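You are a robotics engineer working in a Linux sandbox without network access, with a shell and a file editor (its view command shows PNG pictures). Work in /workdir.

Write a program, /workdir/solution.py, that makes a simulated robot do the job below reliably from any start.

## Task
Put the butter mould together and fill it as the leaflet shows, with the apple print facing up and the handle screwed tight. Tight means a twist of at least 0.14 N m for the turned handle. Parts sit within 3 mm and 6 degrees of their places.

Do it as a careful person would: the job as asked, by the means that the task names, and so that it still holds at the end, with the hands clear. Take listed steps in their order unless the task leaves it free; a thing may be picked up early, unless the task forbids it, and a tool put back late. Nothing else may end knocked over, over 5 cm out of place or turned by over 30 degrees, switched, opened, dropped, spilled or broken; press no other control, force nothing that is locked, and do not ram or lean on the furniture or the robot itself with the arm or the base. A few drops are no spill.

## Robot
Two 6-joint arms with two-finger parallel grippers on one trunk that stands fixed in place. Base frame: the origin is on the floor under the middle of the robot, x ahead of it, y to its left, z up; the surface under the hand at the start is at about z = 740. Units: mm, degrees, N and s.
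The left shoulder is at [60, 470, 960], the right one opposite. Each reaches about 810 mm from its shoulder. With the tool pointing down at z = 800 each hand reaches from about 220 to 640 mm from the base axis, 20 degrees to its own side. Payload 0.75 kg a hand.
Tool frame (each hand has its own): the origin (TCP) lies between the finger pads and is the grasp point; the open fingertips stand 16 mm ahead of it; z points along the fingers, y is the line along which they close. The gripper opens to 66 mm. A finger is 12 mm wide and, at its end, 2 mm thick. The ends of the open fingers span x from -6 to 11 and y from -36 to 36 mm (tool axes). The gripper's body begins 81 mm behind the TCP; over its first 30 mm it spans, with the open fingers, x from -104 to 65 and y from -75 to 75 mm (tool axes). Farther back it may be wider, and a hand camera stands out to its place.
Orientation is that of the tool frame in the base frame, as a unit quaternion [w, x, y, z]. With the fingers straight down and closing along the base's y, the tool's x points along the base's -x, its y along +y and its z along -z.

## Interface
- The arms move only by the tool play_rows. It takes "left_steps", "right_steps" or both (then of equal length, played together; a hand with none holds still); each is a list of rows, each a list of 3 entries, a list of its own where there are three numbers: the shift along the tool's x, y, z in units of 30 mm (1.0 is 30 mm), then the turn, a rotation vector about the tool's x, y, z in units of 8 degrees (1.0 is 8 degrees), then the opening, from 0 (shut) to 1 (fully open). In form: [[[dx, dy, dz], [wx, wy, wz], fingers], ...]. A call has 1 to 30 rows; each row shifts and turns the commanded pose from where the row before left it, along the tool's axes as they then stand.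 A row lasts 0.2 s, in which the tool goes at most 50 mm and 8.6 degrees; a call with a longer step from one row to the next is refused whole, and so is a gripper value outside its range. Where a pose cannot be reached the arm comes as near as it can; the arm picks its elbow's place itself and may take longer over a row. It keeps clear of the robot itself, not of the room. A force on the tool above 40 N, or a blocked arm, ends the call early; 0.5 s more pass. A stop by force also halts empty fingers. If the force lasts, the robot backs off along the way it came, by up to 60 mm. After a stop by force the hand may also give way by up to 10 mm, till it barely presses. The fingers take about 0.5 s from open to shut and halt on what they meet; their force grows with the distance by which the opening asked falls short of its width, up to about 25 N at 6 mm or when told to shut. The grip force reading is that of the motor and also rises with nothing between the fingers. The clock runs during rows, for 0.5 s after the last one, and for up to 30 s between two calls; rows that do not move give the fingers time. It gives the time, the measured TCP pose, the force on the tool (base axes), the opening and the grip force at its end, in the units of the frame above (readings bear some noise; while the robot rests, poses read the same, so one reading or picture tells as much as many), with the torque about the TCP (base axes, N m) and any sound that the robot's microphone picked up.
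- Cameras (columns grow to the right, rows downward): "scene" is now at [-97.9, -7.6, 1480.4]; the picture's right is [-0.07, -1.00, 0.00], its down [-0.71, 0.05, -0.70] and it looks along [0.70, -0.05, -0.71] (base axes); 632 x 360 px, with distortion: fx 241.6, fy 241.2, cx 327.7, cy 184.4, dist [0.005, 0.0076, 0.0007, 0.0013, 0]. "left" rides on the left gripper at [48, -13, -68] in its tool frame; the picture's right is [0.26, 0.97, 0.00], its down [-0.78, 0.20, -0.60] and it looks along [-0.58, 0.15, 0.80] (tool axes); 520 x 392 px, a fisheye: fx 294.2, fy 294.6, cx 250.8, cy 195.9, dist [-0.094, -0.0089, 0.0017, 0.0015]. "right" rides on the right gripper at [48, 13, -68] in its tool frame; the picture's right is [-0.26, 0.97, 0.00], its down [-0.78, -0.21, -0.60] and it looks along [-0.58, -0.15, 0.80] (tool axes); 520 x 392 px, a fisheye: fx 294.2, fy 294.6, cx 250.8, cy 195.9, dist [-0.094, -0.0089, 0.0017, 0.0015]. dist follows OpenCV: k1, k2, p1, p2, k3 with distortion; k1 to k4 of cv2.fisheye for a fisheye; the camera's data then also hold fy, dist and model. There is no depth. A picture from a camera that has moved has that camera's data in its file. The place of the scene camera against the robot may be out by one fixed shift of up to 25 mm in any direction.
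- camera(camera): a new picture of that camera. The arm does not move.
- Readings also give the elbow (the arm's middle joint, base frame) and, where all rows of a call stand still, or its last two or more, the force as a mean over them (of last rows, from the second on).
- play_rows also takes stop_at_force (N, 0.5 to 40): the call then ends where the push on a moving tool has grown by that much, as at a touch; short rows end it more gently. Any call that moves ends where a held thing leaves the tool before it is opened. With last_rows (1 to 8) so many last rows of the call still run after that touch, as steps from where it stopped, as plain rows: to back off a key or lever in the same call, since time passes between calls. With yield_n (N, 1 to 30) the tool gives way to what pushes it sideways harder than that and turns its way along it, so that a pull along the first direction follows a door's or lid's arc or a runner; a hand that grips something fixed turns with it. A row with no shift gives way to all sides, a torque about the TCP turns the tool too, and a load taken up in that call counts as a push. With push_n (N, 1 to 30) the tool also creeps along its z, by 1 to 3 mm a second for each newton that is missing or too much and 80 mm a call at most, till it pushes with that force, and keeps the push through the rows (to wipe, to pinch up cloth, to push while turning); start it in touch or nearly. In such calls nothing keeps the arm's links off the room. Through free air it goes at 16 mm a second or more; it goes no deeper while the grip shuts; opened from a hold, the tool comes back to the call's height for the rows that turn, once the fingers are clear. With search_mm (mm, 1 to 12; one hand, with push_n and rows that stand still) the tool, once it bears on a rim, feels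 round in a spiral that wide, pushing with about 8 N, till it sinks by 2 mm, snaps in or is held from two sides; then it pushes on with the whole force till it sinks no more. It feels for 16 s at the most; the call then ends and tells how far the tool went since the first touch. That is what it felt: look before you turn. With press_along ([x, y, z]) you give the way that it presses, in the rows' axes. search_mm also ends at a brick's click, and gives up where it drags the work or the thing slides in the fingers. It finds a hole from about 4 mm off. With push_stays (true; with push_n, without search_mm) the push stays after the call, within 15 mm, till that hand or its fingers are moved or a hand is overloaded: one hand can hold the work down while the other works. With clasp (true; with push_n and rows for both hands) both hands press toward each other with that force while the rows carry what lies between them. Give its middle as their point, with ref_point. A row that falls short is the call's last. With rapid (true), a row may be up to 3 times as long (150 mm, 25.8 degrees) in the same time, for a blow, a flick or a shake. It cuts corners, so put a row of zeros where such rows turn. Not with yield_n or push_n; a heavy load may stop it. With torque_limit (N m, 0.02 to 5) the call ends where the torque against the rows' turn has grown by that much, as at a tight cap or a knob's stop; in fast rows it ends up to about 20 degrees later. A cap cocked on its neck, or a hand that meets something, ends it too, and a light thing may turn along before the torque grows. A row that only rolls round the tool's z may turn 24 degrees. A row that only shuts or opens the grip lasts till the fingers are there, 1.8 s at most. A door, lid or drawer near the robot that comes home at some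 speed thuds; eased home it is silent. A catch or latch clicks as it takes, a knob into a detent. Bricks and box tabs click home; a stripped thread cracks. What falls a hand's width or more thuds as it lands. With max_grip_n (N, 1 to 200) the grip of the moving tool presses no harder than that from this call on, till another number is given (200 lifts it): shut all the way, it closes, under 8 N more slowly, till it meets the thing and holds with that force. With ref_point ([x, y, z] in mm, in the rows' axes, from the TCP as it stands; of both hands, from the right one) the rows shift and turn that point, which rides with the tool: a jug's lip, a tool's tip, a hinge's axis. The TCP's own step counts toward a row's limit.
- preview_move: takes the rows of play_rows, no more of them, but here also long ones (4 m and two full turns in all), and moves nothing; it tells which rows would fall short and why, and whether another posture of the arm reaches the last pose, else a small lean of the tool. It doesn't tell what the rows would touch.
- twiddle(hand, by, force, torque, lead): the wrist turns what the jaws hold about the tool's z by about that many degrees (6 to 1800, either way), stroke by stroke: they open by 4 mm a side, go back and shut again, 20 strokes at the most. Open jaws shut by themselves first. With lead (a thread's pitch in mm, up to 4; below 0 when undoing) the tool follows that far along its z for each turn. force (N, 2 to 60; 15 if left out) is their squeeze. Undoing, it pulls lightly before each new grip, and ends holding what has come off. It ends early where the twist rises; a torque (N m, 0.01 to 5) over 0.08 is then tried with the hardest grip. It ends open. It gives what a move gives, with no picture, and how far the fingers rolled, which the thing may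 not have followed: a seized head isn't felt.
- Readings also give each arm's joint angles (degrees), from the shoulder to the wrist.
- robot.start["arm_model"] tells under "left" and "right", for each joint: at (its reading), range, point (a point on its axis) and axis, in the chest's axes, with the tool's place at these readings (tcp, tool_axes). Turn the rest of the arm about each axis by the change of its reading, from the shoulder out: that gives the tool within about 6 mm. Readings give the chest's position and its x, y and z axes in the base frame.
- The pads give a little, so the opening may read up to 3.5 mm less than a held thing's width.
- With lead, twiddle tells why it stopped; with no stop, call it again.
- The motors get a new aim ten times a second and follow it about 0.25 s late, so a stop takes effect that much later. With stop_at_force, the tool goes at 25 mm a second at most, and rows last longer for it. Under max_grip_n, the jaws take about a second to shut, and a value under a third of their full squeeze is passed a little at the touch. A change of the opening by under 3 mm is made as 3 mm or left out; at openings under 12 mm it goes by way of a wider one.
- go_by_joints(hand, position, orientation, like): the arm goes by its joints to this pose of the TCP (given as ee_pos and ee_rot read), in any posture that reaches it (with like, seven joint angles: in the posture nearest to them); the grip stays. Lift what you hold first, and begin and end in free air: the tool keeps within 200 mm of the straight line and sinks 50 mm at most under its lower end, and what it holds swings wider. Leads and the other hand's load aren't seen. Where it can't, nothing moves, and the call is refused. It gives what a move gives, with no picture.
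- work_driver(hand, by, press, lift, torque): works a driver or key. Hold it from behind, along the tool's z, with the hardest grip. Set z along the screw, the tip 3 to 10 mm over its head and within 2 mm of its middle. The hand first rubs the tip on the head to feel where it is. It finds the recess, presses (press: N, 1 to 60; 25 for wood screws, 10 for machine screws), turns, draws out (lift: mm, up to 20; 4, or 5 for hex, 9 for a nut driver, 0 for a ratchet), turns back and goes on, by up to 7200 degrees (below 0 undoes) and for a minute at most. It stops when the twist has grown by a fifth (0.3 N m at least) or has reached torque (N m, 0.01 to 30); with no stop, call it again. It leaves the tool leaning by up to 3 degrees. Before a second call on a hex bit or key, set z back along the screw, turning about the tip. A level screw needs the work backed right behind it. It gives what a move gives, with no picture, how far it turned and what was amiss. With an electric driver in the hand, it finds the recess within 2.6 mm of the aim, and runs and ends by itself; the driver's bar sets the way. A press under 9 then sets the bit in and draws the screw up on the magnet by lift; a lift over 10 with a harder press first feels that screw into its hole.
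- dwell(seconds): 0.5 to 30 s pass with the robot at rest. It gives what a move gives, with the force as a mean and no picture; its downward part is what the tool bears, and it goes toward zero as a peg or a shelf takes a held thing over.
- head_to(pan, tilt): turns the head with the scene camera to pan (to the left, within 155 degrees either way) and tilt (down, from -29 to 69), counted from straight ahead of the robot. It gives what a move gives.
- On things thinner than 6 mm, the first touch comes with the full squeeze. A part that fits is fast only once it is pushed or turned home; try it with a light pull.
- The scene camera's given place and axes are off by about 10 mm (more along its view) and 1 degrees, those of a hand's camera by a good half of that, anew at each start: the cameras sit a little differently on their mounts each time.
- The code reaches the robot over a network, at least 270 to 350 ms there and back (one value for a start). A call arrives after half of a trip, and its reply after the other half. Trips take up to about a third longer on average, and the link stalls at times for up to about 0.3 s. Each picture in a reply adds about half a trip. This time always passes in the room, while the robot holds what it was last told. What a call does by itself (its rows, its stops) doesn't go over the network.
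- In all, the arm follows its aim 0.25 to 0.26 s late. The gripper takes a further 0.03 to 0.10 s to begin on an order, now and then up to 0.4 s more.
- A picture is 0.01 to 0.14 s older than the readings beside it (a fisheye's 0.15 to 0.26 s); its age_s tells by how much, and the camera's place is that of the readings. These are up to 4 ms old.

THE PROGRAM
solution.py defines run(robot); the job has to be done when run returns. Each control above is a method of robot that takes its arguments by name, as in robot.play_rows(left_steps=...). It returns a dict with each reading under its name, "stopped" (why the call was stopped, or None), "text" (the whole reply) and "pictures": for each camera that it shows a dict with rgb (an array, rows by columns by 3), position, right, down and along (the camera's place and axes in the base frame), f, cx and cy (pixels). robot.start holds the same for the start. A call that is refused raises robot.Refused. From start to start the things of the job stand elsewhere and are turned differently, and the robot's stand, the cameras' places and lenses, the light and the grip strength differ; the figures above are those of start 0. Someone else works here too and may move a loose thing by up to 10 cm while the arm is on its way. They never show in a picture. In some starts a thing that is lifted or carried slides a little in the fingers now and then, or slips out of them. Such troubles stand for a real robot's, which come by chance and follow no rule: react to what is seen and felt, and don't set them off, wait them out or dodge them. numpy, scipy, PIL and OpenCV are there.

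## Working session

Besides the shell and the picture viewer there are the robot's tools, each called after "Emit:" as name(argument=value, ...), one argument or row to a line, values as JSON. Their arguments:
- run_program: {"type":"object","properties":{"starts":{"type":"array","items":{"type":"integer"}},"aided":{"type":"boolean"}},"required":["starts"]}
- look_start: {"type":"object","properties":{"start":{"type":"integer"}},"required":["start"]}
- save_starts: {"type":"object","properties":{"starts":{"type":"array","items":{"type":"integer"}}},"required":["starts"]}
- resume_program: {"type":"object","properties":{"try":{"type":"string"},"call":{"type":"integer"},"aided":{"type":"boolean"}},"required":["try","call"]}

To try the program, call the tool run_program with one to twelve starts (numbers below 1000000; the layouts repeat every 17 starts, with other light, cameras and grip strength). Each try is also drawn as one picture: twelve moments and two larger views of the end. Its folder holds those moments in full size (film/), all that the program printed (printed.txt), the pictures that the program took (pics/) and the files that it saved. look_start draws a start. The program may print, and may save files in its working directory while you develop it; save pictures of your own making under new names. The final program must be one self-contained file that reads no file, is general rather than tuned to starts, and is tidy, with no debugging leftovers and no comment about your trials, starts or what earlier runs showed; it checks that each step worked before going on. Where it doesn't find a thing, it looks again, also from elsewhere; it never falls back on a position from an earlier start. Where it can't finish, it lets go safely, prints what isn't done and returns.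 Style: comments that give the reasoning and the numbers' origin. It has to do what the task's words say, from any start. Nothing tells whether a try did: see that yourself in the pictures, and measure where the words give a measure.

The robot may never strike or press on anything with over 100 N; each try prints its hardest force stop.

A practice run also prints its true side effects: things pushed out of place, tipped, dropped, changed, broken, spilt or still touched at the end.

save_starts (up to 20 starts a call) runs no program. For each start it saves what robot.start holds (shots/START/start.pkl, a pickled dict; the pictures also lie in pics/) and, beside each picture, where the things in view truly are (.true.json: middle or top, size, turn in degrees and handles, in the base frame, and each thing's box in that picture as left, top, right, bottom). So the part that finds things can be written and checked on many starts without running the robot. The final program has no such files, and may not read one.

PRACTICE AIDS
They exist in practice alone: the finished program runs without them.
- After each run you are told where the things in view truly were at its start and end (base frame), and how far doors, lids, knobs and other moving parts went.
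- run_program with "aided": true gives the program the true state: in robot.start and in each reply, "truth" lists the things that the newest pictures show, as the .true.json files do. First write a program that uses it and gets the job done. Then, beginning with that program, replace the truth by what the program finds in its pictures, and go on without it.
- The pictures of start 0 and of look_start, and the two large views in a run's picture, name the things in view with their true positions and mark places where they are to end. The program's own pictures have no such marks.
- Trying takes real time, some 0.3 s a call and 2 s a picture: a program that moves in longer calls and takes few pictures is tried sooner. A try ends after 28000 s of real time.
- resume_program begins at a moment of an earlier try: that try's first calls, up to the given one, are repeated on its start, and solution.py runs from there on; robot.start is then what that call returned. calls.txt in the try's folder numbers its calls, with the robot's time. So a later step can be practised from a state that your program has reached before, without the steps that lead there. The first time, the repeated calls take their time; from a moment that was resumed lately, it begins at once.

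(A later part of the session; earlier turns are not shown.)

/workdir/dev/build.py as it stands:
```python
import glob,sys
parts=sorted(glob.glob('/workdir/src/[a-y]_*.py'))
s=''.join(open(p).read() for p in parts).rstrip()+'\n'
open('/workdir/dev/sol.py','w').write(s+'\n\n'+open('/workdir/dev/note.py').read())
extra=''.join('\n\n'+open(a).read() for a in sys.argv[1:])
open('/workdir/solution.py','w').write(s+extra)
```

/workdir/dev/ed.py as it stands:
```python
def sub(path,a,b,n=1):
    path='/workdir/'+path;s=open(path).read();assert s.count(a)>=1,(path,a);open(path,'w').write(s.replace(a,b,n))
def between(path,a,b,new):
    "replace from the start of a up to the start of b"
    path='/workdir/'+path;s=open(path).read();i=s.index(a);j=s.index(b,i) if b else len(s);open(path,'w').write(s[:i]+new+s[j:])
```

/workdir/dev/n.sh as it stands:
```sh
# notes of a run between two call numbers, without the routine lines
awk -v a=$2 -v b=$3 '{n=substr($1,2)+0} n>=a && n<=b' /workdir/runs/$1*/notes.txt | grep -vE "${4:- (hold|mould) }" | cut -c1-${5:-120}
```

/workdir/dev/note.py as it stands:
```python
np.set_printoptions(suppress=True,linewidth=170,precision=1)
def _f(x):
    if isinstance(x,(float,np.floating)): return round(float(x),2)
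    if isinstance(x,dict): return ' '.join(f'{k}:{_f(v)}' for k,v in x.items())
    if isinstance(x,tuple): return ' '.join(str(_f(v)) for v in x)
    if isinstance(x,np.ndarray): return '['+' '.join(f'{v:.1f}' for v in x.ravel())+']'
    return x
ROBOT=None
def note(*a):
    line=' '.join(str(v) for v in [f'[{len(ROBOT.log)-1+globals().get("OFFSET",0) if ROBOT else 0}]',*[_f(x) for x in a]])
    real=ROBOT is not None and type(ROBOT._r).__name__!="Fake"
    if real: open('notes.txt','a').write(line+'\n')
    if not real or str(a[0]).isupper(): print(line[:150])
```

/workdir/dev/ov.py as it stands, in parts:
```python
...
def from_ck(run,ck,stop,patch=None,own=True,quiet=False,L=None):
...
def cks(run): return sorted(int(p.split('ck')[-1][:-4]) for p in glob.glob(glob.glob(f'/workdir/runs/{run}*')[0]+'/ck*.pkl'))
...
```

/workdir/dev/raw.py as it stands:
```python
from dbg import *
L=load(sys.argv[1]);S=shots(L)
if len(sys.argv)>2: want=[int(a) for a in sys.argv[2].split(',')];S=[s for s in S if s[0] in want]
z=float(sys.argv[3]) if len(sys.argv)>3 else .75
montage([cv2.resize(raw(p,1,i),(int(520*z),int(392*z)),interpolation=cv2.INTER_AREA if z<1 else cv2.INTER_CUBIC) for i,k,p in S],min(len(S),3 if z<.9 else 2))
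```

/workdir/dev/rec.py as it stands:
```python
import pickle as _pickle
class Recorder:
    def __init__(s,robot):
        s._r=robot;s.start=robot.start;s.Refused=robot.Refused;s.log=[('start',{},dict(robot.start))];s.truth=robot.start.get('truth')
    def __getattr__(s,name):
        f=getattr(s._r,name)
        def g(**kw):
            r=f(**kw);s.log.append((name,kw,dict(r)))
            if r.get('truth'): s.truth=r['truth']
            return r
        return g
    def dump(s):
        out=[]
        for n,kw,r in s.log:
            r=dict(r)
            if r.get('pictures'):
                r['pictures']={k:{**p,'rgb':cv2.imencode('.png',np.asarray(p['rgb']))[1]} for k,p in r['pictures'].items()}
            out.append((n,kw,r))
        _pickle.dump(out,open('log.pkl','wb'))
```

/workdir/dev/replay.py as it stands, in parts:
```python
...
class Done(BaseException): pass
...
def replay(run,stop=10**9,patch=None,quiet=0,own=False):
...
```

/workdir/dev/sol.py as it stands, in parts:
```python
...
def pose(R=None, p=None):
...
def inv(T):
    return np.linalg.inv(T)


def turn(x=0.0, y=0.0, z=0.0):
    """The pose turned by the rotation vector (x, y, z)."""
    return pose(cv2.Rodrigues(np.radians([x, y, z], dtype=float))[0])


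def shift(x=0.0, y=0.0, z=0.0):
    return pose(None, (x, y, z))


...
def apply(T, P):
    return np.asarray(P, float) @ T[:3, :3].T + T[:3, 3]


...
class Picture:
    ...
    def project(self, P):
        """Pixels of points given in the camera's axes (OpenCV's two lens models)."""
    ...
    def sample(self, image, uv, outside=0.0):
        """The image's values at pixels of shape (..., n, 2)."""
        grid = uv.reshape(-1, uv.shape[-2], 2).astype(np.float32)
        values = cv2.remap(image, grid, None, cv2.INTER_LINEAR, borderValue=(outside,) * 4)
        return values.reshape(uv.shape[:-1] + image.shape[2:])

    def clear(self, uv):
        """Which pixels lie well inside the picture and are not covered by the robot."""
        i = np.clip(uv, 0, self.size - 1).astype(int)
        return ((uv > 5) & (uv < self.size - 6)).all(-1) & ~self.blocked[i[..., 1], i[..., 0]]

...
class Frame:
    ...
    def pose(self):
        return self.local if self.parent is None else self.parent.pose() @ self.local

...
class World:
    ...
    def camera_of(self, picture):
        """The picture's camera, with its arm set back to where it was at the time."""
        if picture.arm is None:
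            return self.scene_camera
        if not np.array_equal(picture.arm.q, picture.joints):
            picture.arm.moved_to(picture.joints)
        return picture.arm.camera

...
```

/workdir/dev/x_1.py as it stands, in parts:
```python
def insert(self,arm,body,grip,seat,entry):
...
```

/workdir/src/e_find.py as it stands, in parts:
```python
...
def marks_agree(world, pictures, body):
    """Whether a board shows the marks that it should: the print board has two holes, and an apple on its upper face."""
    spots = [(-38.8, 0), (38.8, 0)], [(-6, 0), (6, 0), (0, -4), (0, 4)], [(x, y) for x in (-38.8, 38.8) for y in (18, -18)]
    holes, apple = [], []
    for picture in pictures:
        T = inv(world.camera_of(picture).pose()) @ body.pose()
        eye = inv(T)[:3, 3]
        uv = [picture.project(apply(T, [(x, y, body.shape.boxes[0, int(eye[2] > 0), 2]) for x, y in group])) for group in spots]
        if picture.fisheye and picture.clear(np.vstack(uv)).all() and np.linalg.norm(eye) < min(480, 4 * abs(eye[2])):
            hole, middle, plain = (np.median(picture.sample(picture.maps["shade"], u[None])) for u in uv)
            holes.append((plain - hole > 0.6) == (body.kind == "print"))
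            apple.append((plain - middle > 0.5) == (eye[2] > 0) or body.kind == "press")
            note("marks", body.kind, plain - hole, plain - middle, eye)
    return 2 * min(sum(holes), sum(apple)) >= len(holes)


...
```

```bash
cd /workdir && python - <<'EOF'
import sys;sys.path.insert(0,'/workdir/dev')
from ed import *
sub('src/e_find.py','''            holes.append((plain - hole > 0.6) == (body.kind == "print"))
            apple.append((plain - middle > 0.5) == (eye[2] > 0) or body.kind == "press")
            note("marks", body.kind, plain - hole, plain - middle, eye)
''','''            # The marks are darker than the plain wood by 1 and more, its grain by 0.3 at most.
            holes.append((plain - hole > 0.7) == (body.kind == "print"))
            apple.append((plain - middle > 0.7) == (eye[2] > 0) or body.kind == "press")
''')
EOF
python dev/build.py dev/rec.py dev/note.py dev/x_4.py dev/x_8.py && python -m py_compile solution.py
```

```text
(no output)
```

Emit:
run_program(
  starts=[47,48,49,50],
)

```text
start 47: the program ran to its end; ended at 1990 s after 600 calls; force stops 11, the hardest at 40 N; side effects: none; picture: runs/037_start47/film.png
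truly, at the start (base frame, mm): mould base middle [568.0, 59.0, 756.0], turned -6.0 degrees; apple print board middle [356.0, 81.0, 746.0], turned -175.0 degrees; grooved side middle [507.0, 331.0, 786.0], turned -94.0 degrees; end board middle [556.0, -173.0, 781.0], turned 24.0 degrees; mould clamp middle [419.0, -312.0, 759.0], turned 78.0 degrees; grooved side middle [562.0, 327.0, 786.0], turned 86.0 degrees; end board middle [604.0, -152.0, 781.0], turned 24.0 degrees; mould clamp middle [600.0, -285.0, 759.0], turned 19.0 degrees; butter block middle [281.0, -69.0, 762.0], turned -110.0 degrees; pressing board middle [402.0, 342.0, 755.0], turned 74.0 degrees; turned handle middle [520.0, -305.0, 757.0], turned -138.0 degrees; butter slate middle [445.0, -170.0, 743.0], turned -90.0 degrees; short rack middle [580.0, -163.0, 750.0], turned -66.0 degrees; long rack middle [535.0, 329.0, 750.0], turned -94.0 degrees
truly, at the end (base frame, mm): mould base middle [305.0, -23.0, 756.0], turned -75.0 degrees; grooved side middle [340.0, -14.0, 792.0], turned 105.0 degrees; end board middle [291.0, 32.0, 797.0], turned -76.0 degrees; mould clamp middle [286.0, 49.0, 823.0], turned 104.0 degrees; grooved side middle [271.0, -32.0, 792.0], turned -75.0 degrees; end board middle [321.0, -77.0, 797.0], turned -75.0 degrees; mould clamp middle [325.0, -94.0, 823.0], turned 104.0 degrees; butter block middle [305.0, -22.0, 798.0], turned 105.0 degrees; pressing board middle [468.0, 25.0, 754.0], turned 94.0 degrees; turned handle middle [520.0, -305.0, 757.0], turned -138.0 degrees
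[108] FORCE stopped in row 8 ( left [-46.1 56.5 57.4 26.6 48.4 -54.7]
[109] FORCE stopped in row 11  left [-46.1 56.4 58.1 27.0 47.4 -54.9]
[110] TROUBLE stopped in row 23 (left hand): the force on the tool passed its limit at 40 N (the readings are from after the stop); the commanded pose
[111] FORCE stopped in row 5 ( left [-46.1 56.1 58.5 26.9 47.9 -53.8]
[112] FORCE stopped in row 12  left [-46.2 56.0 58.4 26.5 49.2 -53.6]
[113] TROUBLE stopped in row 19 (left hand): the force on the tool passed its limit at 40 N (the readings are from after the stop); the commanded pose
[114] FORCE stopped in row 5 ( left [-46.2 55.0 59.5 26.0 49.5 -52.3]
[115] FORCE stopped in row 12  left [-46.2 54.7 59.5 25.6 50.9 -51.4]
[116] TROUBLE stopped in row 28 (left hand): the force on the tool passed its limit at 40 N (the readings are from after the stop); the commanded pose
[117] FORCE stopped in row 5 ( left [-46.2 53.4 60.4 24.9 52.6 -50.6]
[147] FORCE stopped in row 3 ( left [-35.2 51.0 65.5 -18.7 39.3 36.9]
[160] TROUBLE the print is not where it was
[169] LOST print
[180] FORCED print [34.2 47.1 52.4 -0.5 0.2 19.1]
[184] TROUBLE dropped
[263] AGAIN side [1.7 0.9 4.4 0.0 -2.6 -0.1]
[437] FORCED butter [17.9 34.0 89.7 -0.2 -0.1 31.5]
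[441] TROUBLE dropped
[491] FORCED press [-12.2 -6.5 48.9 1.4 0.3 20.7]
[495] TROUBLE dropped
[558] AGAIN press [-3.4 -1.5 13.4 -0.3 -0.5 0.1]
[560] TROUBLE the press is not seen in the hand
[573] TROUBLE the press is not where it was
[581] LOST press
[581] TROUBLE the press is out of reach
[589] TROUBLE the press is out of reach
[597] TROUBLE the press is out of reach
Stopped: the press is out of reach. Not done: the press is not in place; the handle is not in place; the handle is not tight.

start 48: the program ran to its end; ended at 1606 s after 475 calls; force stops 0; side effects: none; picture: runs/037_start48/film.png
truly, at the start (base frame, mm): mould base middle [517.0, 34.0, 756.0], turned 164.0 degrees; apple print board middle [457.0, 332.0, 746.0], turned -63.0 degrees; grooved side middle [585.0, 245.0, 786.0], turned -70.0 degrees; end board middle [632.0, -193.0, 781.0], turned -32.0 degrees; mould clamp middle [582.0, -338.0, 759.0], turned 70.0 degrees; grooved side middle [637.0, 264.0, 786.0], turned 110.0 degrees; end board middle [676.0, -220.0, 781.0], turned -32.0 degrees; mould clamp middle [303.0, -179.0, 759.0], turned -168.0 degrees; butter block middle [470.0, -190.0, 769.0], turned -164.0 degrees; pressing board middle [289.0, 317.0, 755.0], turned -140.0 degrees; turned handle middle [419.0, -416.0, 757.0], turned -166.0 degrees; butter slate middle [466.0, -151.0, 743.0], turned -107.0 degrees; short rack middle [654.0, -206.0, 750.0], turned -122.0 degrees
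truly, at the end (base frame, mm): mould base middle [329.0, -8.0, 756.0], turned 151.0 degrees; grooved side middle [311.0, -39.0, 792.0], turned -29.0 degrees; end board middle [279.0, 20.0, 797.0], turned -30.0 degrees; mould clamp middle [264.0, 28.0, 824.0], turned 150.0 degrees; grooved side middle [347.0, 23.0, 792.0], turned 151.0 degrees; end board middle [379.0, -36.0, 797.0], turned -30.0 degrees; mould clamp middle [394.0, -44.0, 824.0], turned -30.0 degrees; butter block middle [330.0, -6.0, 818.0], turned 150.0 degrees; pressing board middle [289.0, 317.0, 755.0], turned -140.0 degrees; turned handle middle [419.0, -416.0, 757.0], turned -166.0 degrees
[92] FORCED print [34.8 -2.7 34.1 0.2 1.1 -10.7]
[97] TROUBLE dropped
[180] AGAIN side [-2.4 1.0 4.2 -0.3 2.6 0.0]
[361] FORCED butter [23.0 21.5 101.5 -0.2 -0.3 -6.5]
[365] TROUBLE dropped
[379] LOST side
[379] LOST print
[410] LOST print
[472] TROUBLE not to be found: side, butter, print
Stopped: not to be found: side, butter, print. Not done: the print is not in place; the side is not in place; the butter is not in place; the press is not in place; the handle is not in place; the handle is not tight.

start 49: the program ran to its end; ended at 1805 s after 551 calls; force stops 0; side effects: none; picture: runs/037_start49/film.png
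truly, at the start (base frame, mm): mould base middle [488.0, 69.0, 756.0], turned -88.0 degrees; apple print board middle [632.0, 210.0, 746.0], turned -5.0 degrees; grooved side middle [588.0, 354.0, 786.0], turned -92.0 degrees; end board middle [530.0, -111.0, 781.0], turned -3.0 degrees; mould clamp middle [592.0, -226.0, 759.0], turned -22.0 degrees; grooved side middle [644.0, 352.0, 786.0], turned 88.0 degrees; end board middle [582.0, -113.0, 781.0], turned -3.0 degrees; mould clamp middle [477.0, -364.0, 759.0], turned -74.0 degrees; butter block middle [312.0, -28.0, 762.0], turned -172.0 degrees; pressing board middle [333.0, 415.0, 755.0], turned -100.0 degrees; turned handle middle [650.0, -330.0, 757.0], turned -50.0 degrees; butter slate middle [445.0, -170.0, 743.0], turned -90.0 degrees; short rack middle [556.0, -112.0, 750.0], turned -93.0 degrees; long rack middle [616.0, 353.0, 750.0], turned -92.0 degrees
truly, at the end (base frame, mm): mould base middle [293.0, -38.0, 756.0], turned -75.0 degrees; apple print board middle [294.0, -38.0, 770.0], turned -75.0 degrees; grooved side middle [260.0, -48.0, 792.0], turned -75.0 degrees; end board middle [308.0, -94.0, 797.0], turned 105.0 degrees; mould clamp middle [276.0, 33.0, 823.0], turned -75.0 degrees; grooved side middle [328.0, -30.0, 792.0], turned 105.0 degrees; end board middle [280.0, 17.0, 797.0], turned -75.0 degrees; mould clamp middle [313.0, -110.0, 823.0], turned -76.0 degrees; butter block middle [294.0, -39.0, 798.0], turned -76.0 degrees; pressing board middle [295.0, -38.0, 835.0], turned 105.0 degrees; turned handle middle [295.0, -38.0, 861.0], turned -75.0 degrees
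[128] TROUBLE the fingers do not get down to the print
[137] LOST print
[137] LOST side
[148] FORCED print [-10.8 57.5 52.5 -0.9 0.2 23.1]
[153] TROUBLE dropped
[391] FORCED butter [-1.3 -0.3 95.7 0.2 0.4 -24.3]
[396] TROUBLE dropped
[451] FORCED press [31.1 62.2 53.8 1.5 0.4 35.9]
[456] TROUBLE dropped
The mould is put together and filled, and its handle is tight.

start 50: the program ran to its end; ended at 1865 s after 566 calls; force stops 0; side effects: none; picture: runs/037_start50/film.png
truly, at the start (base frame, mm): mould base middle [360.0, 108.0, 756.0], turned -65.0 degrees; apple print board middle [593.0, 13.0, 746.0], turned 72.0 degrees; grooved side middle [594.0, 250.0, 786.0], turned -86.0 degrees; end board middle [563.0, -192.0, 781.0], turned 3.0 degrees; mould clamp middle [664.0, -153.0, 759.0], turned 176.0 degrees; grooved side middle [650.0, 254.0, 786.0], turned 94.0 degrees; end board middle [615.0, -189.0, 781.0], turned 3.0 degrees; mould clamp middle [639.0, -308.0, 759.0], turned -122.0 degrees; butter block middle [376.0, -377.0, 762.0], turned -62.0 degrees; pressing board middle [491.0, 482.0, 755.0], turned -158.0 degrees; turned handle middle [486.0, -333.0, 757.0], turned 123.0 degrees; butter slate middle [445.0, -170.0, 743.0], turned -90.0 degrees; short rack middle [589.0, -190.0, 750.0], turned -87.0 degrees; long rack middle [622.0, 252.0, 750.0], turned -86.0 degrees
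truly, at the end (base frame, mm): mould base middle [303.0, -29.0, 756.0], turned -75.0 degrees; grooved side middle [269.0, -37.0, 792.0], turned -75.0 degrees; end board middle [317.0, -82.0, 797.0], turned -75.0 degrees; mould clamp middle [285.0, 44.0, 823.0], turned 105.0 degrees; grooved side middle [338.0, -19.0, 792.0], turned 105.0 degrees; end board middle [289.0, 26.0, 797.0], turned -75.0 degrees; mould clamp middle [323.0, -100.0, 823.0], turned 105.0 degrees; butter block middle [303.0, -28.0, 798.0], turned 105.0 degrees; pressing board middle [304.0, -28.0, 835.0], turned -75.0 degrees; turned handle middle [304.0, -28.0, 861.0], turned -68.0 degrees
[106] FORCED print [-54.0 -17.2 52.0 0.5 -0.3 14.5]
[110] TROUBLE dropped
[235] AGAIN side [2.5 0.7 5.0 -0.1 -3.0 -0.0]
[401] FORCED butter [53.5 -13.2 92.1 0.7 -1.3 22.4]
[405] TROUBLE dropped
[450] TROUBLE the press is not where it was
[459] LOST press
[470] FORCED press [27.0 30.7 49.5 1.5 0.5 -13.5]
[475] TROUBLE dropped
The mould is put together and filled, and its handle is tight.
```

```bash
cd /workdir && sh dev/n.sh 037_start47 60 180 ' (mould|find) ' 130 | grep -v FORCE; echo; sh dev/n.sh 037_start47 490 600 ' (mould) ' 130
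```

```text
[62] site 32 [300.0 -20.0 105.0] 1.53 ['butter', 'print']
[62] nearer butter inf 4.58 carry right [-157.4 -70.7 0.2 0.4 0.1 -70.0] 0
[64] confirm butter 1.0 [-0.8 0.6 1.0 0.1 -0.4 0.0]
[67] confirm butter 1.0 [-0.0 -0.0 0.3 0.1 0.0 0.0]
[68] at grip [0.9 -0.5 -0.3 0.0 0.1 0.2]
[69] gripped 52.8 4.2
[72] hold 0.95 [-0.5 0.1 -0.1 0.2 -0.0 0.1]
[74] hold 0.97 [-0.5 0.1 -0.0 0.1 -0.2 0.1]
[77] set down [1.9 2.2 0.0 0.5 -0.3 -0.0]
[80] confirm butter 0.99 [-0.2 -0.1 -0.0 -0.0 0.0 -0.3]
[80] site 32 [300.0 -20.0 105.0] 1.53 ['print']
[80] nearer print inf 4.34 carry left [35.4 95.1 0.0 -0.0 -0.0 145.2] 0
[84] confirm print 0.93 [-0.0 1.5 1.3 0.0 0.1 0.1]
[87] confirm print 0.93 [0.2 0.1 -0.1 -0.0 0.0 0.0]
[88] at grip [-0.5 0.5 -0.3 -0.1 0.1 -0.0]
[89] gripped 55.8 23.2
[92] hold 0.91 [-0.1 -0.1 -0.1 -0.1 0.2 -0.0]
[94] hold 0.88 [-0.1 -0.1 -0.0 -0.1 -0.0 -0.0]
[97] set down [-1.4 0.8 0.5 0.1 0.3 -0.1]
[100] confirm print 0.92 [-0.1 0.0 0.6 -0.0 0.1 0.0]
[100] site 32 [300.0 -20.0 105.0] 1.53 []
[102] confirm base 0.8 [0.4 -0.8 0.9 0.0 0.1 -0.0]
[104] confirm base 0.78 [-0.0 0.2 0.4 0.1 0.0 0.0]
[105] at grip [0.0 -0.0 -0.9 0.1 0.1 0.3]
[106] gripped 57.8 23.1
[110] TROUBLE stopped in row 23 (left hand): the force on the tool passed its limit at 40 N (the readings are from after the stop)
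[113] TROUBLE stopped in row 19 (left hand): the force on the tool passed its limit at 40 N (the readings are from after the stop)
[116] TROUBLE stopped in row 28 (left hand): the force on the tool passed its limit at 40 N (the readings are from after the stop)
[121] hold 0.78 [-1.0 -0.2 -0.1 -0.7 3.1 0.2]
[125] set down [-1.8 0.7 1.5 -0.1 0.4 -0.1]
[128] confirm base 0.77 [0.3 0.0 1.0 -0.1 0.2 -0.2]
[134] site 32 [300.0 -20.0 105.0] 1.53 []
[136] confirm base 0.77 [-0.0 -0.1 1.1 -0.1 0.1 -0.2]
[139] confirm base 0.74 [-0.3 0.1 0.1 0.0 0.1 0.0]
[140] at grip [-0.5 -0.4 0.7 0.1 -0.3 0.0]
[141] gripped 57.6 23.1
[146] hold 0.76 [-0.6 0.0 1.4 0.2 1.2 -0.0]
[151] hold 0.78 [-0.7 -0.0 1.4 0.1 1.1 0.1]
[155] set down [-2.0 -1.9 1.5 -0.2 0.5 -0.0]
[158] confirm base 0.77 [0.6 0.4 0.9 -0.0 0.2 0.2]
[158] plan print 0.0 left [-3.5 0.0 18.5 -180.0 0.0 0.0] 0
[160] confirm print 0.0 [0.0 0.0 0.0 -0.0 0.0 -0.0]
[160] TROUBLE the print is not where it was
[169] LOST print
[169] site 0 [301.3 -21.4 105.2] 0.03 []
[169] plan print 0.03 left [-3.5 0.0 18.5 -180.0 0.0 0.0] 0
[171] confirm print 0.9 [-0.3 0.3 0.8 0.0 0.1 -0.0]
[174] confirm print 0.91 [0.2 -0.2 -0.2 -0.0 0.0 -0.0]
[175] at grip [-0.7 -0.6 -0.8 0.0 0.0 -0.1]
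[176] gripped 55.8 23.1
[179] hold 0.89 [-0.6 -0.1 -0.9 -0.1 0.1 -0.1]

[491] FORCED press [-12.2 -6.5 48.9 1.4 0.3 20.7]
[495] TROUBLE dropped
[503] tumble press 0.25 [292.5 -11.4 845.9] [2.0 0.8 -53.7]
[503] tumble press 0.24 [290.6 -10.5 834.9] [-157.7 82.5 2.8]
[503] find ['press'] 0.81 [290.9 -11.0 832.3]
[509] plan press inf None
[509] nearer press inf 6.13 carry right [88.5 -193.6 58.1 106.8 34.3 -106.6] 0
[512] confirm press 0.92 [0.8 1.1 0.7 -0.1 0.1 -0.2]
[515] confirm press 0.87 [-0.2 0.2 0.5 0.1 0.0 -0.0]
[516] at grip [-0.3 -0.6 -0.4 0.2 0.1 -0.2]
[517] gripped 56.0 23.3
[520] hold 0.96 [-0.2 0.8 -0.8 0.4 0.1 -0.6]
[523] hold 0.88 [0.1 0.9 -1.3 0.3 -0.1 -0.7]
[526] set down [-0.4 1.0 0.6 -0.4 0.2 -0.0]
[529] confirm press 1.0 [0.4 -0.8 -1.1 -0.5 -0.1 -0.0]
[529] plan press 1.15 left [7.7 0.0 19.1 -0.0 -150.0 -0.0] 0
[532] confirm press 0.99 [1.2 -0.5 0.6 0.1 0.1 0.1]
[536] confirm press 0.99 [0.2 0.3 -0.0 -0.0 -0.0 -0.0]
[541] at grip [-1.2 0.1 -0.1 0.1 0.0 0.2]
[542] gripped 56.0 22.7
[545] hold 0.76 [-0.7 0.0 0.5 0.5 0.2 0.3]
[548] hold 0.63 [-0.9 -0.0 0.5 0.2 -0.1 0.2]
[548] wait [2.6 -2.4 36.5 -0.6 0.3 -0.1]
[553] hold 0.61 [-1.0 -0.0 0.6 0.3 0.0 0.1]
[553] hover [0.1 0.4 20.5 -0.2 -0.1 -0.2]
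[555] hold 0.6 [-0.9 -0.0 0.5 0.3 0.0 0.2]
[555] hover [-0.6 -0.2 16.8 -0.2 0.2 -0.0]
[556] down 8.44 [-2.9 -0.7 13.4 0.0 0.6 -0.1] [1.1 -2.3 4.3]
[557] lag [-4.1 -1.1 12.5 -0.2 1.1 0.0]
[558] hold 0.7 [-1.4 -0.1 1.6 0.2 1.4 0.1]
[558] end [-3.4 -1.5 13.4 -0.3 -0.5 0.1]
[558] AGAIN press [-3.4 -1.5 13.4 -0.3 -0.5 0.1]
[560] hold 0.0 [-1.4 -0.1 1.6 0.2 1.4 0.1]
[560] TROUBLE the press is not seen in the hand
[563] hold 0.75 [-1.5 -0.1 1.3 0.2 1.9 0.0]
[569] set down [-9.0 -1.8 9.7 -0.7 1.5 -0.2]
[573] confirm press 0.0 [0.0 0.0 -0.0 -0.0 0.0 -0.0]
[573] TROUBLE the press is not where it was
[581] LOST press
[581] tumble press 0.67 [457.6 26.3 766.5] [-23.3 -23.6 91.3]
[581] tumble press 0.65 [464.7 26.2 753.8] [-113.2 106.9 -27.5]
[581] find ['press'] 0.91 [464.8 26.2 753.4]
[581] plan press inf None
[581] nearer press inf inf carry None
[581] TROUBLE the press is out of reach
[589] plan press inf None
[589] nearer press inf inf carry None
[589] TROUBLE the press is out of reach
[597] plan press inf None
[597] nearer press inf inf carry None
[597] TROUBLE the press is out of reach
```

```bash
cd /workdir && sh dev/n.sh 037_start48 360 412 ' (mould) ' 130 | grep -v rack; cd dev; python raw.py 037_start48 369,371,373,375,377,379 0.75
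```

```text
[360] hold 0.96 [-1.4 0.2 -2.5 -0.1 0.6 0.0]
[361] FORCED butter [23.0 21.5 101.5 -0.2 -0.3 -6.5]
[365] TROUBLE dropped
[373] tumble butter 0.2 [320.2 -24.8 833.5] [74.6 -67.4 12.9]
[373] tumble butter 0.19 [324.5 -28.6 829.2] [-83.9 -4.6 -54.8]
[373] tumble butter 0.19 [326.6 -26.1 825.4] [-7.3 -32.6 -33.1]
[373] tumble butter 0.18 [325.6 -30.4 833.0] [-84.3 -12.0 -66.1]
[373] tumble butter 0.18 [326.1 -30.4 834.6] [85.3 -53.5 -0.1]
[373] find ['butter'] None None
[373] find in butter base 0.2
[379] LOST side
[379] LOST print
[379] tumble side 0.15 [271.6 -68.3 827.4] [21.2 -25.6 148.9]
[379] tumble side 0.13 [327.3 23.0 818.8] [12.1 -82.3 -46.0]
[379] tumble side 0.13 [271.4 -65.0 852.2] [56.1 -31.5 138.1]
[379] tumble side 0.12 [272.7 -62.1 825.1] [21.1 -13.6 151.2]
[379] tumble side 0.12 [280.0 -75.4 829.9] [24.4 -24.8 149.1]
[379] find ['side'] None None
[379] tumble butter 0.23 [333.1 -17.4 820.3] [9.3 -84.6 -33.8]
[379] tumble butter 0.23 [324.3 -11.4 817.8] [-37.3 55.2 69.1]
[379] tumble butter 0.22 [340.9 -24.7 821.0] [1.9 -59.5 -42.7]
[379] tumble butter 0.22 [338.1 -18.7 820.8] [10.4 -82.1 -32.1]
[379] tumble butter 0.22 [331.5 -13.5 820.7] [24.0 -74.7 -34.5]
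[379] find ['butter'] None None
[379] tumble print 0.28 [319.0 45.9 798.0] [-53.8 -38.0 -112.6]
[379] tumble print 0.25 [301.5 18.8 842.6] [-34.9 43.1 46.4]
[379] tumble print 0.22 [289.7 -67.0 792.6] [-33.3 -124.2 96.5]
[379] tumble print 0.22 [282.9 -70.4 813.8] [4.4 -117.6 79.2]
[379] tumble print 0.22 [297.0 -79.1 814.7] [5.9 -117.8 76.1]
[379] find ['print'] 0.71 [289.1 -68.5 790.3]
[410] LOST print
[410] tumble side 0.07 [337.1 35.3 849.8] [122.4 -25.2 -104.8]
[410] tumble side 0.07 [331.7 22.9 854.9] [-38.8 -100.2 -2.5]
[410] tumble side 0.07 [347.5 38.8 841.2] [4.6 -88.8 57.5]
[410] tumble side 0.06 [335.6 20.2 856.7] [-121.9 56.6 91.8]
[410] tumble side 0.06 [341.4 41.2 839.3] [106.0 -6.4 -86.4]
[410] find ['side'] None None
[410] tumble butter 0.08 [327.3 -21.8 837.4] [112.7 -58.8 20.4]
[410] tumble butter 0.07 [326.1 -21.8 836.7] [118.3 -49.9 17.9]
[410] tumble butter 0.07 [322.1 -18.6 821.2] [85.2 -74.5 13.6]
[410] tumble butter 0.07 [325.0 -27.9 834.2] [-72.8 -6.8 -49.9]
[410] tumble butter 0.07 [320.4 -20.8 836.0] [118.8 -47.1 0.2]
[410] find ['butter'] None None
[410] tumble print 0.11 [292.0 -69.8 795.0] [27.8 90.1 127.9]
[410] tumble print 0.11 [303.3 -77.3 796.4] [29.5 90.9 129.1]
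[410] tumble print 0.11 [294.4 -75.7 808.6] [47.9 90.2 142.2]
[410] tumble print 0.1 [288.2 -73.8 811.4] [-0.7 85.0 101.7]
[410] tumble print 0.1 [287.9 -66.7 793.6] [21.4 90.4 123.8]
[410] find ['print'] None None
[410] find in print base 0.0
```

View /workdir/tmp/a.png

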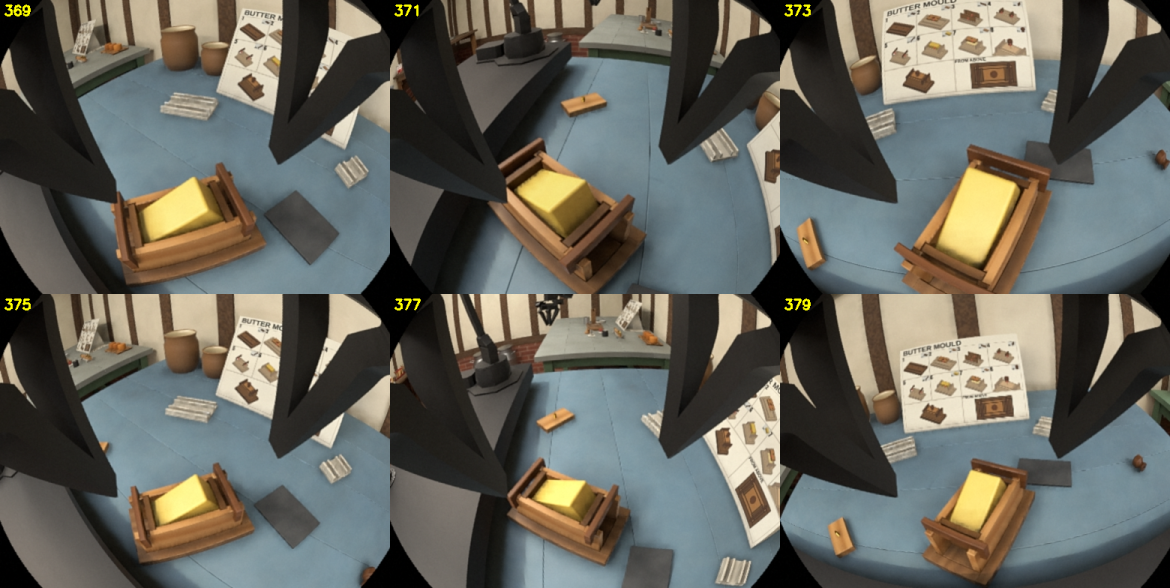

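```bash
cd /workdir && grep -H FORCE runs/03[3-7]*/notes.txt | awk '{split($1,a,"/"); print a[2], $(NF-5), $(NF-4), $(NF-3)}' | awk '{k=$1; v[k]=v[k]" "$4} END{for(k in v) print k, v[k]}' | sort; cd dev; python raw.py 037_start47 499,503,512,529,577,581 0.75
```

```text
034_start27  52.8 54.1
034_start30  63.0 63.4 62.8
036_start44  52.8
037_start47  57.4 58.1 58.5 58.4 59.5 59.5 60.4 65.5 52.4 89.7 48.9
037_start48  34.1 101.5
037_start49  52.5 95.7 53.8
037_start50  52.0 92.1 49.5
```

View /workdir/tmp/a.png

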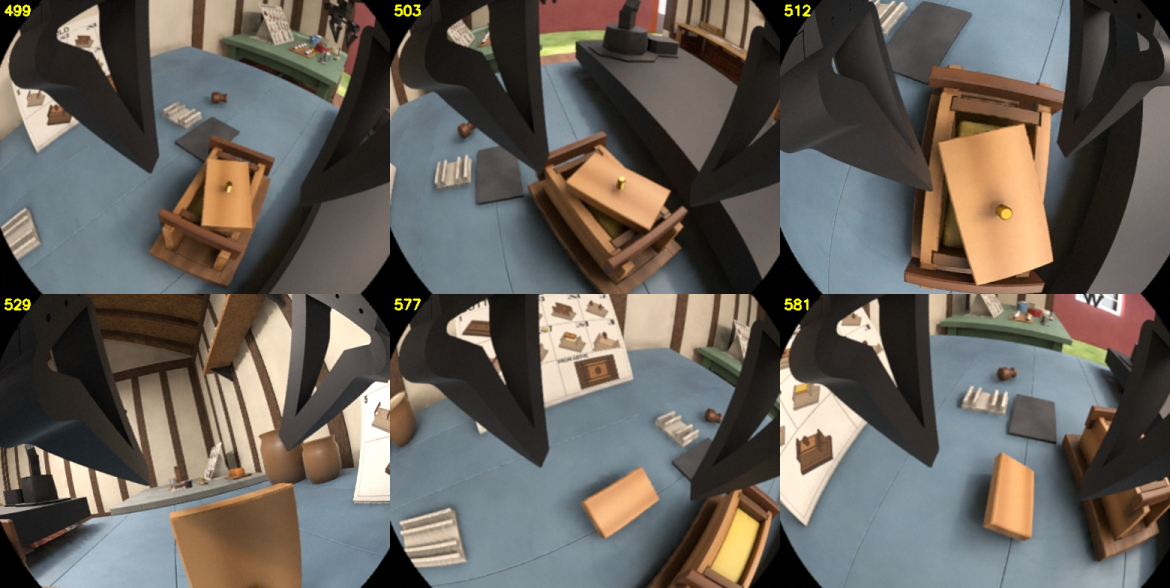

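```bash
cd /workdir/dev && cat > /tmp/t.py <<'EOF'
import sys;sys.path.insert(0,'/workdir/dev')
from ov import *
def feat(G,w,pics,b):
    out=[]
    for p in pics:
        T=inv(w.camera_of(p).pose())@b.pose();eye=inv(T)[:3,3];s=np.sign(eye[2])
        ax=p.project(apply(T,[(x,y,8.2+s*z) for z in range(10,23,2) for x in(-2,0,2) for y in (-2,0,2)]));pl=p.project(apply(T,[(x,y,8.2+s*7.3) for x in (-38.8,38.8) for y in (18,-18)]))
        if p.fisheye and p.clear(np.vstack([ax,pl])).all() and np.linalg.norm(eye)<min(480,4*abs(eye[2])):
            sh=p.sample(p.maps['shade'],ax[None])[0]
            out.append('%+d %.2f/%.1f'%(s,p.sample(p.maps['butter'],ax[None]).max(),np.ptp(sh)))
    return '  '.join(out)
if sys.argv[1]=='d':
  for ck,last in ((max(c for c in cks('037_start47') if c<l),l) for l in (503,581)):
    def patch(G):
        f0=G['find']
        def find(w,p,m,*a):
            r=f0(w,p,m,*a)
            if r and m[0][0]=='press':
                print(feat(G,w,p,r[0]));b=r[0];T=b.local;b.local=T@shift(z=8.2)@turn(x=180)@shift(z=-8.2);print('flipped',feat(G,w,p,b),G['credit'](w,p,[b]));b.local=T
            return r
        G['find']=find
    from_ck('037_start47',ck,last+2,patch,True,True)
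else:
  for run in sys.argv[1:]:
    def patch(G):
        f0=G['find']
        def find(w,p,m,*a):
            r=f0(w,p,m,*a)
            if r and m[0][0]=='press': print(run,feat(G,w,p,r[0]),flush=True);raise Done()
            return r
        G['find']=find
    replay(run,10**6,patch,10**6)
EOF
(python /tmp/t.py 036_start37 036_start39 036_start41 036_start42 034_start26 034_start28 037_start48 > ../tmp/f1.txt &); python /tmp/t.py d; python /tmp/t.py 036_start43 036_start44 036_start45 036_start46 034_start30; sleep 8; cat ../tmp/f1.txt
```

```text
-1 1.00/3.7  -1 1.00/3.5  -1 1.00/4.1
flipped +1 1.00/3.7  +1 1.00/3.5  +1 1.00/4.1 0.8024424869692338
-1 0.00/0.1  -1 0.00/0.1  -1 0.00/0.3
flipped +1 0.00/0.1  +1 0.00/0.1  +1 0.00/0.3 0.7957890685710275
036_start43 +1 1.00/3.0
036_start44 +1 1.00/3.5  +1 1.00/2.6  +1 1.00/3.6  +1 0.96/2.4  +1 1.00/3.0
036_start45 +1 0.99/1.6  +1 0.87/1.9
036_start46 +1 1.00/2.9  +1 1.00/3.3  +1 1.00/3.7  +1 0.98/3.1
034_start30 +1 1.00/3.5  +1 1.00/3.5  +1 0.97/3.3  +1 1.00/3.2
036_start37 +1 1.00/2.8  +1 1.00/2.3  +1 1.00/2.5  +1 1.00/2.6  +1 0.99/2.1  +1 1.00/2.3
036_start39 +1 0.99/1.7  +1 0.95/1.7  +1 1.00/2.1
036_start41 +1 1.00/2.1  +1 1.00/2.5
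036_start42 +1 1.00/2.0  +1 0.99/3.1
034_start26 +1 0.67/2.0  +1 0.88/3.4
034_start28 +1 0.99/2.7  +1 1.00/2.5
037_start48 +1 1.00/2.6
```

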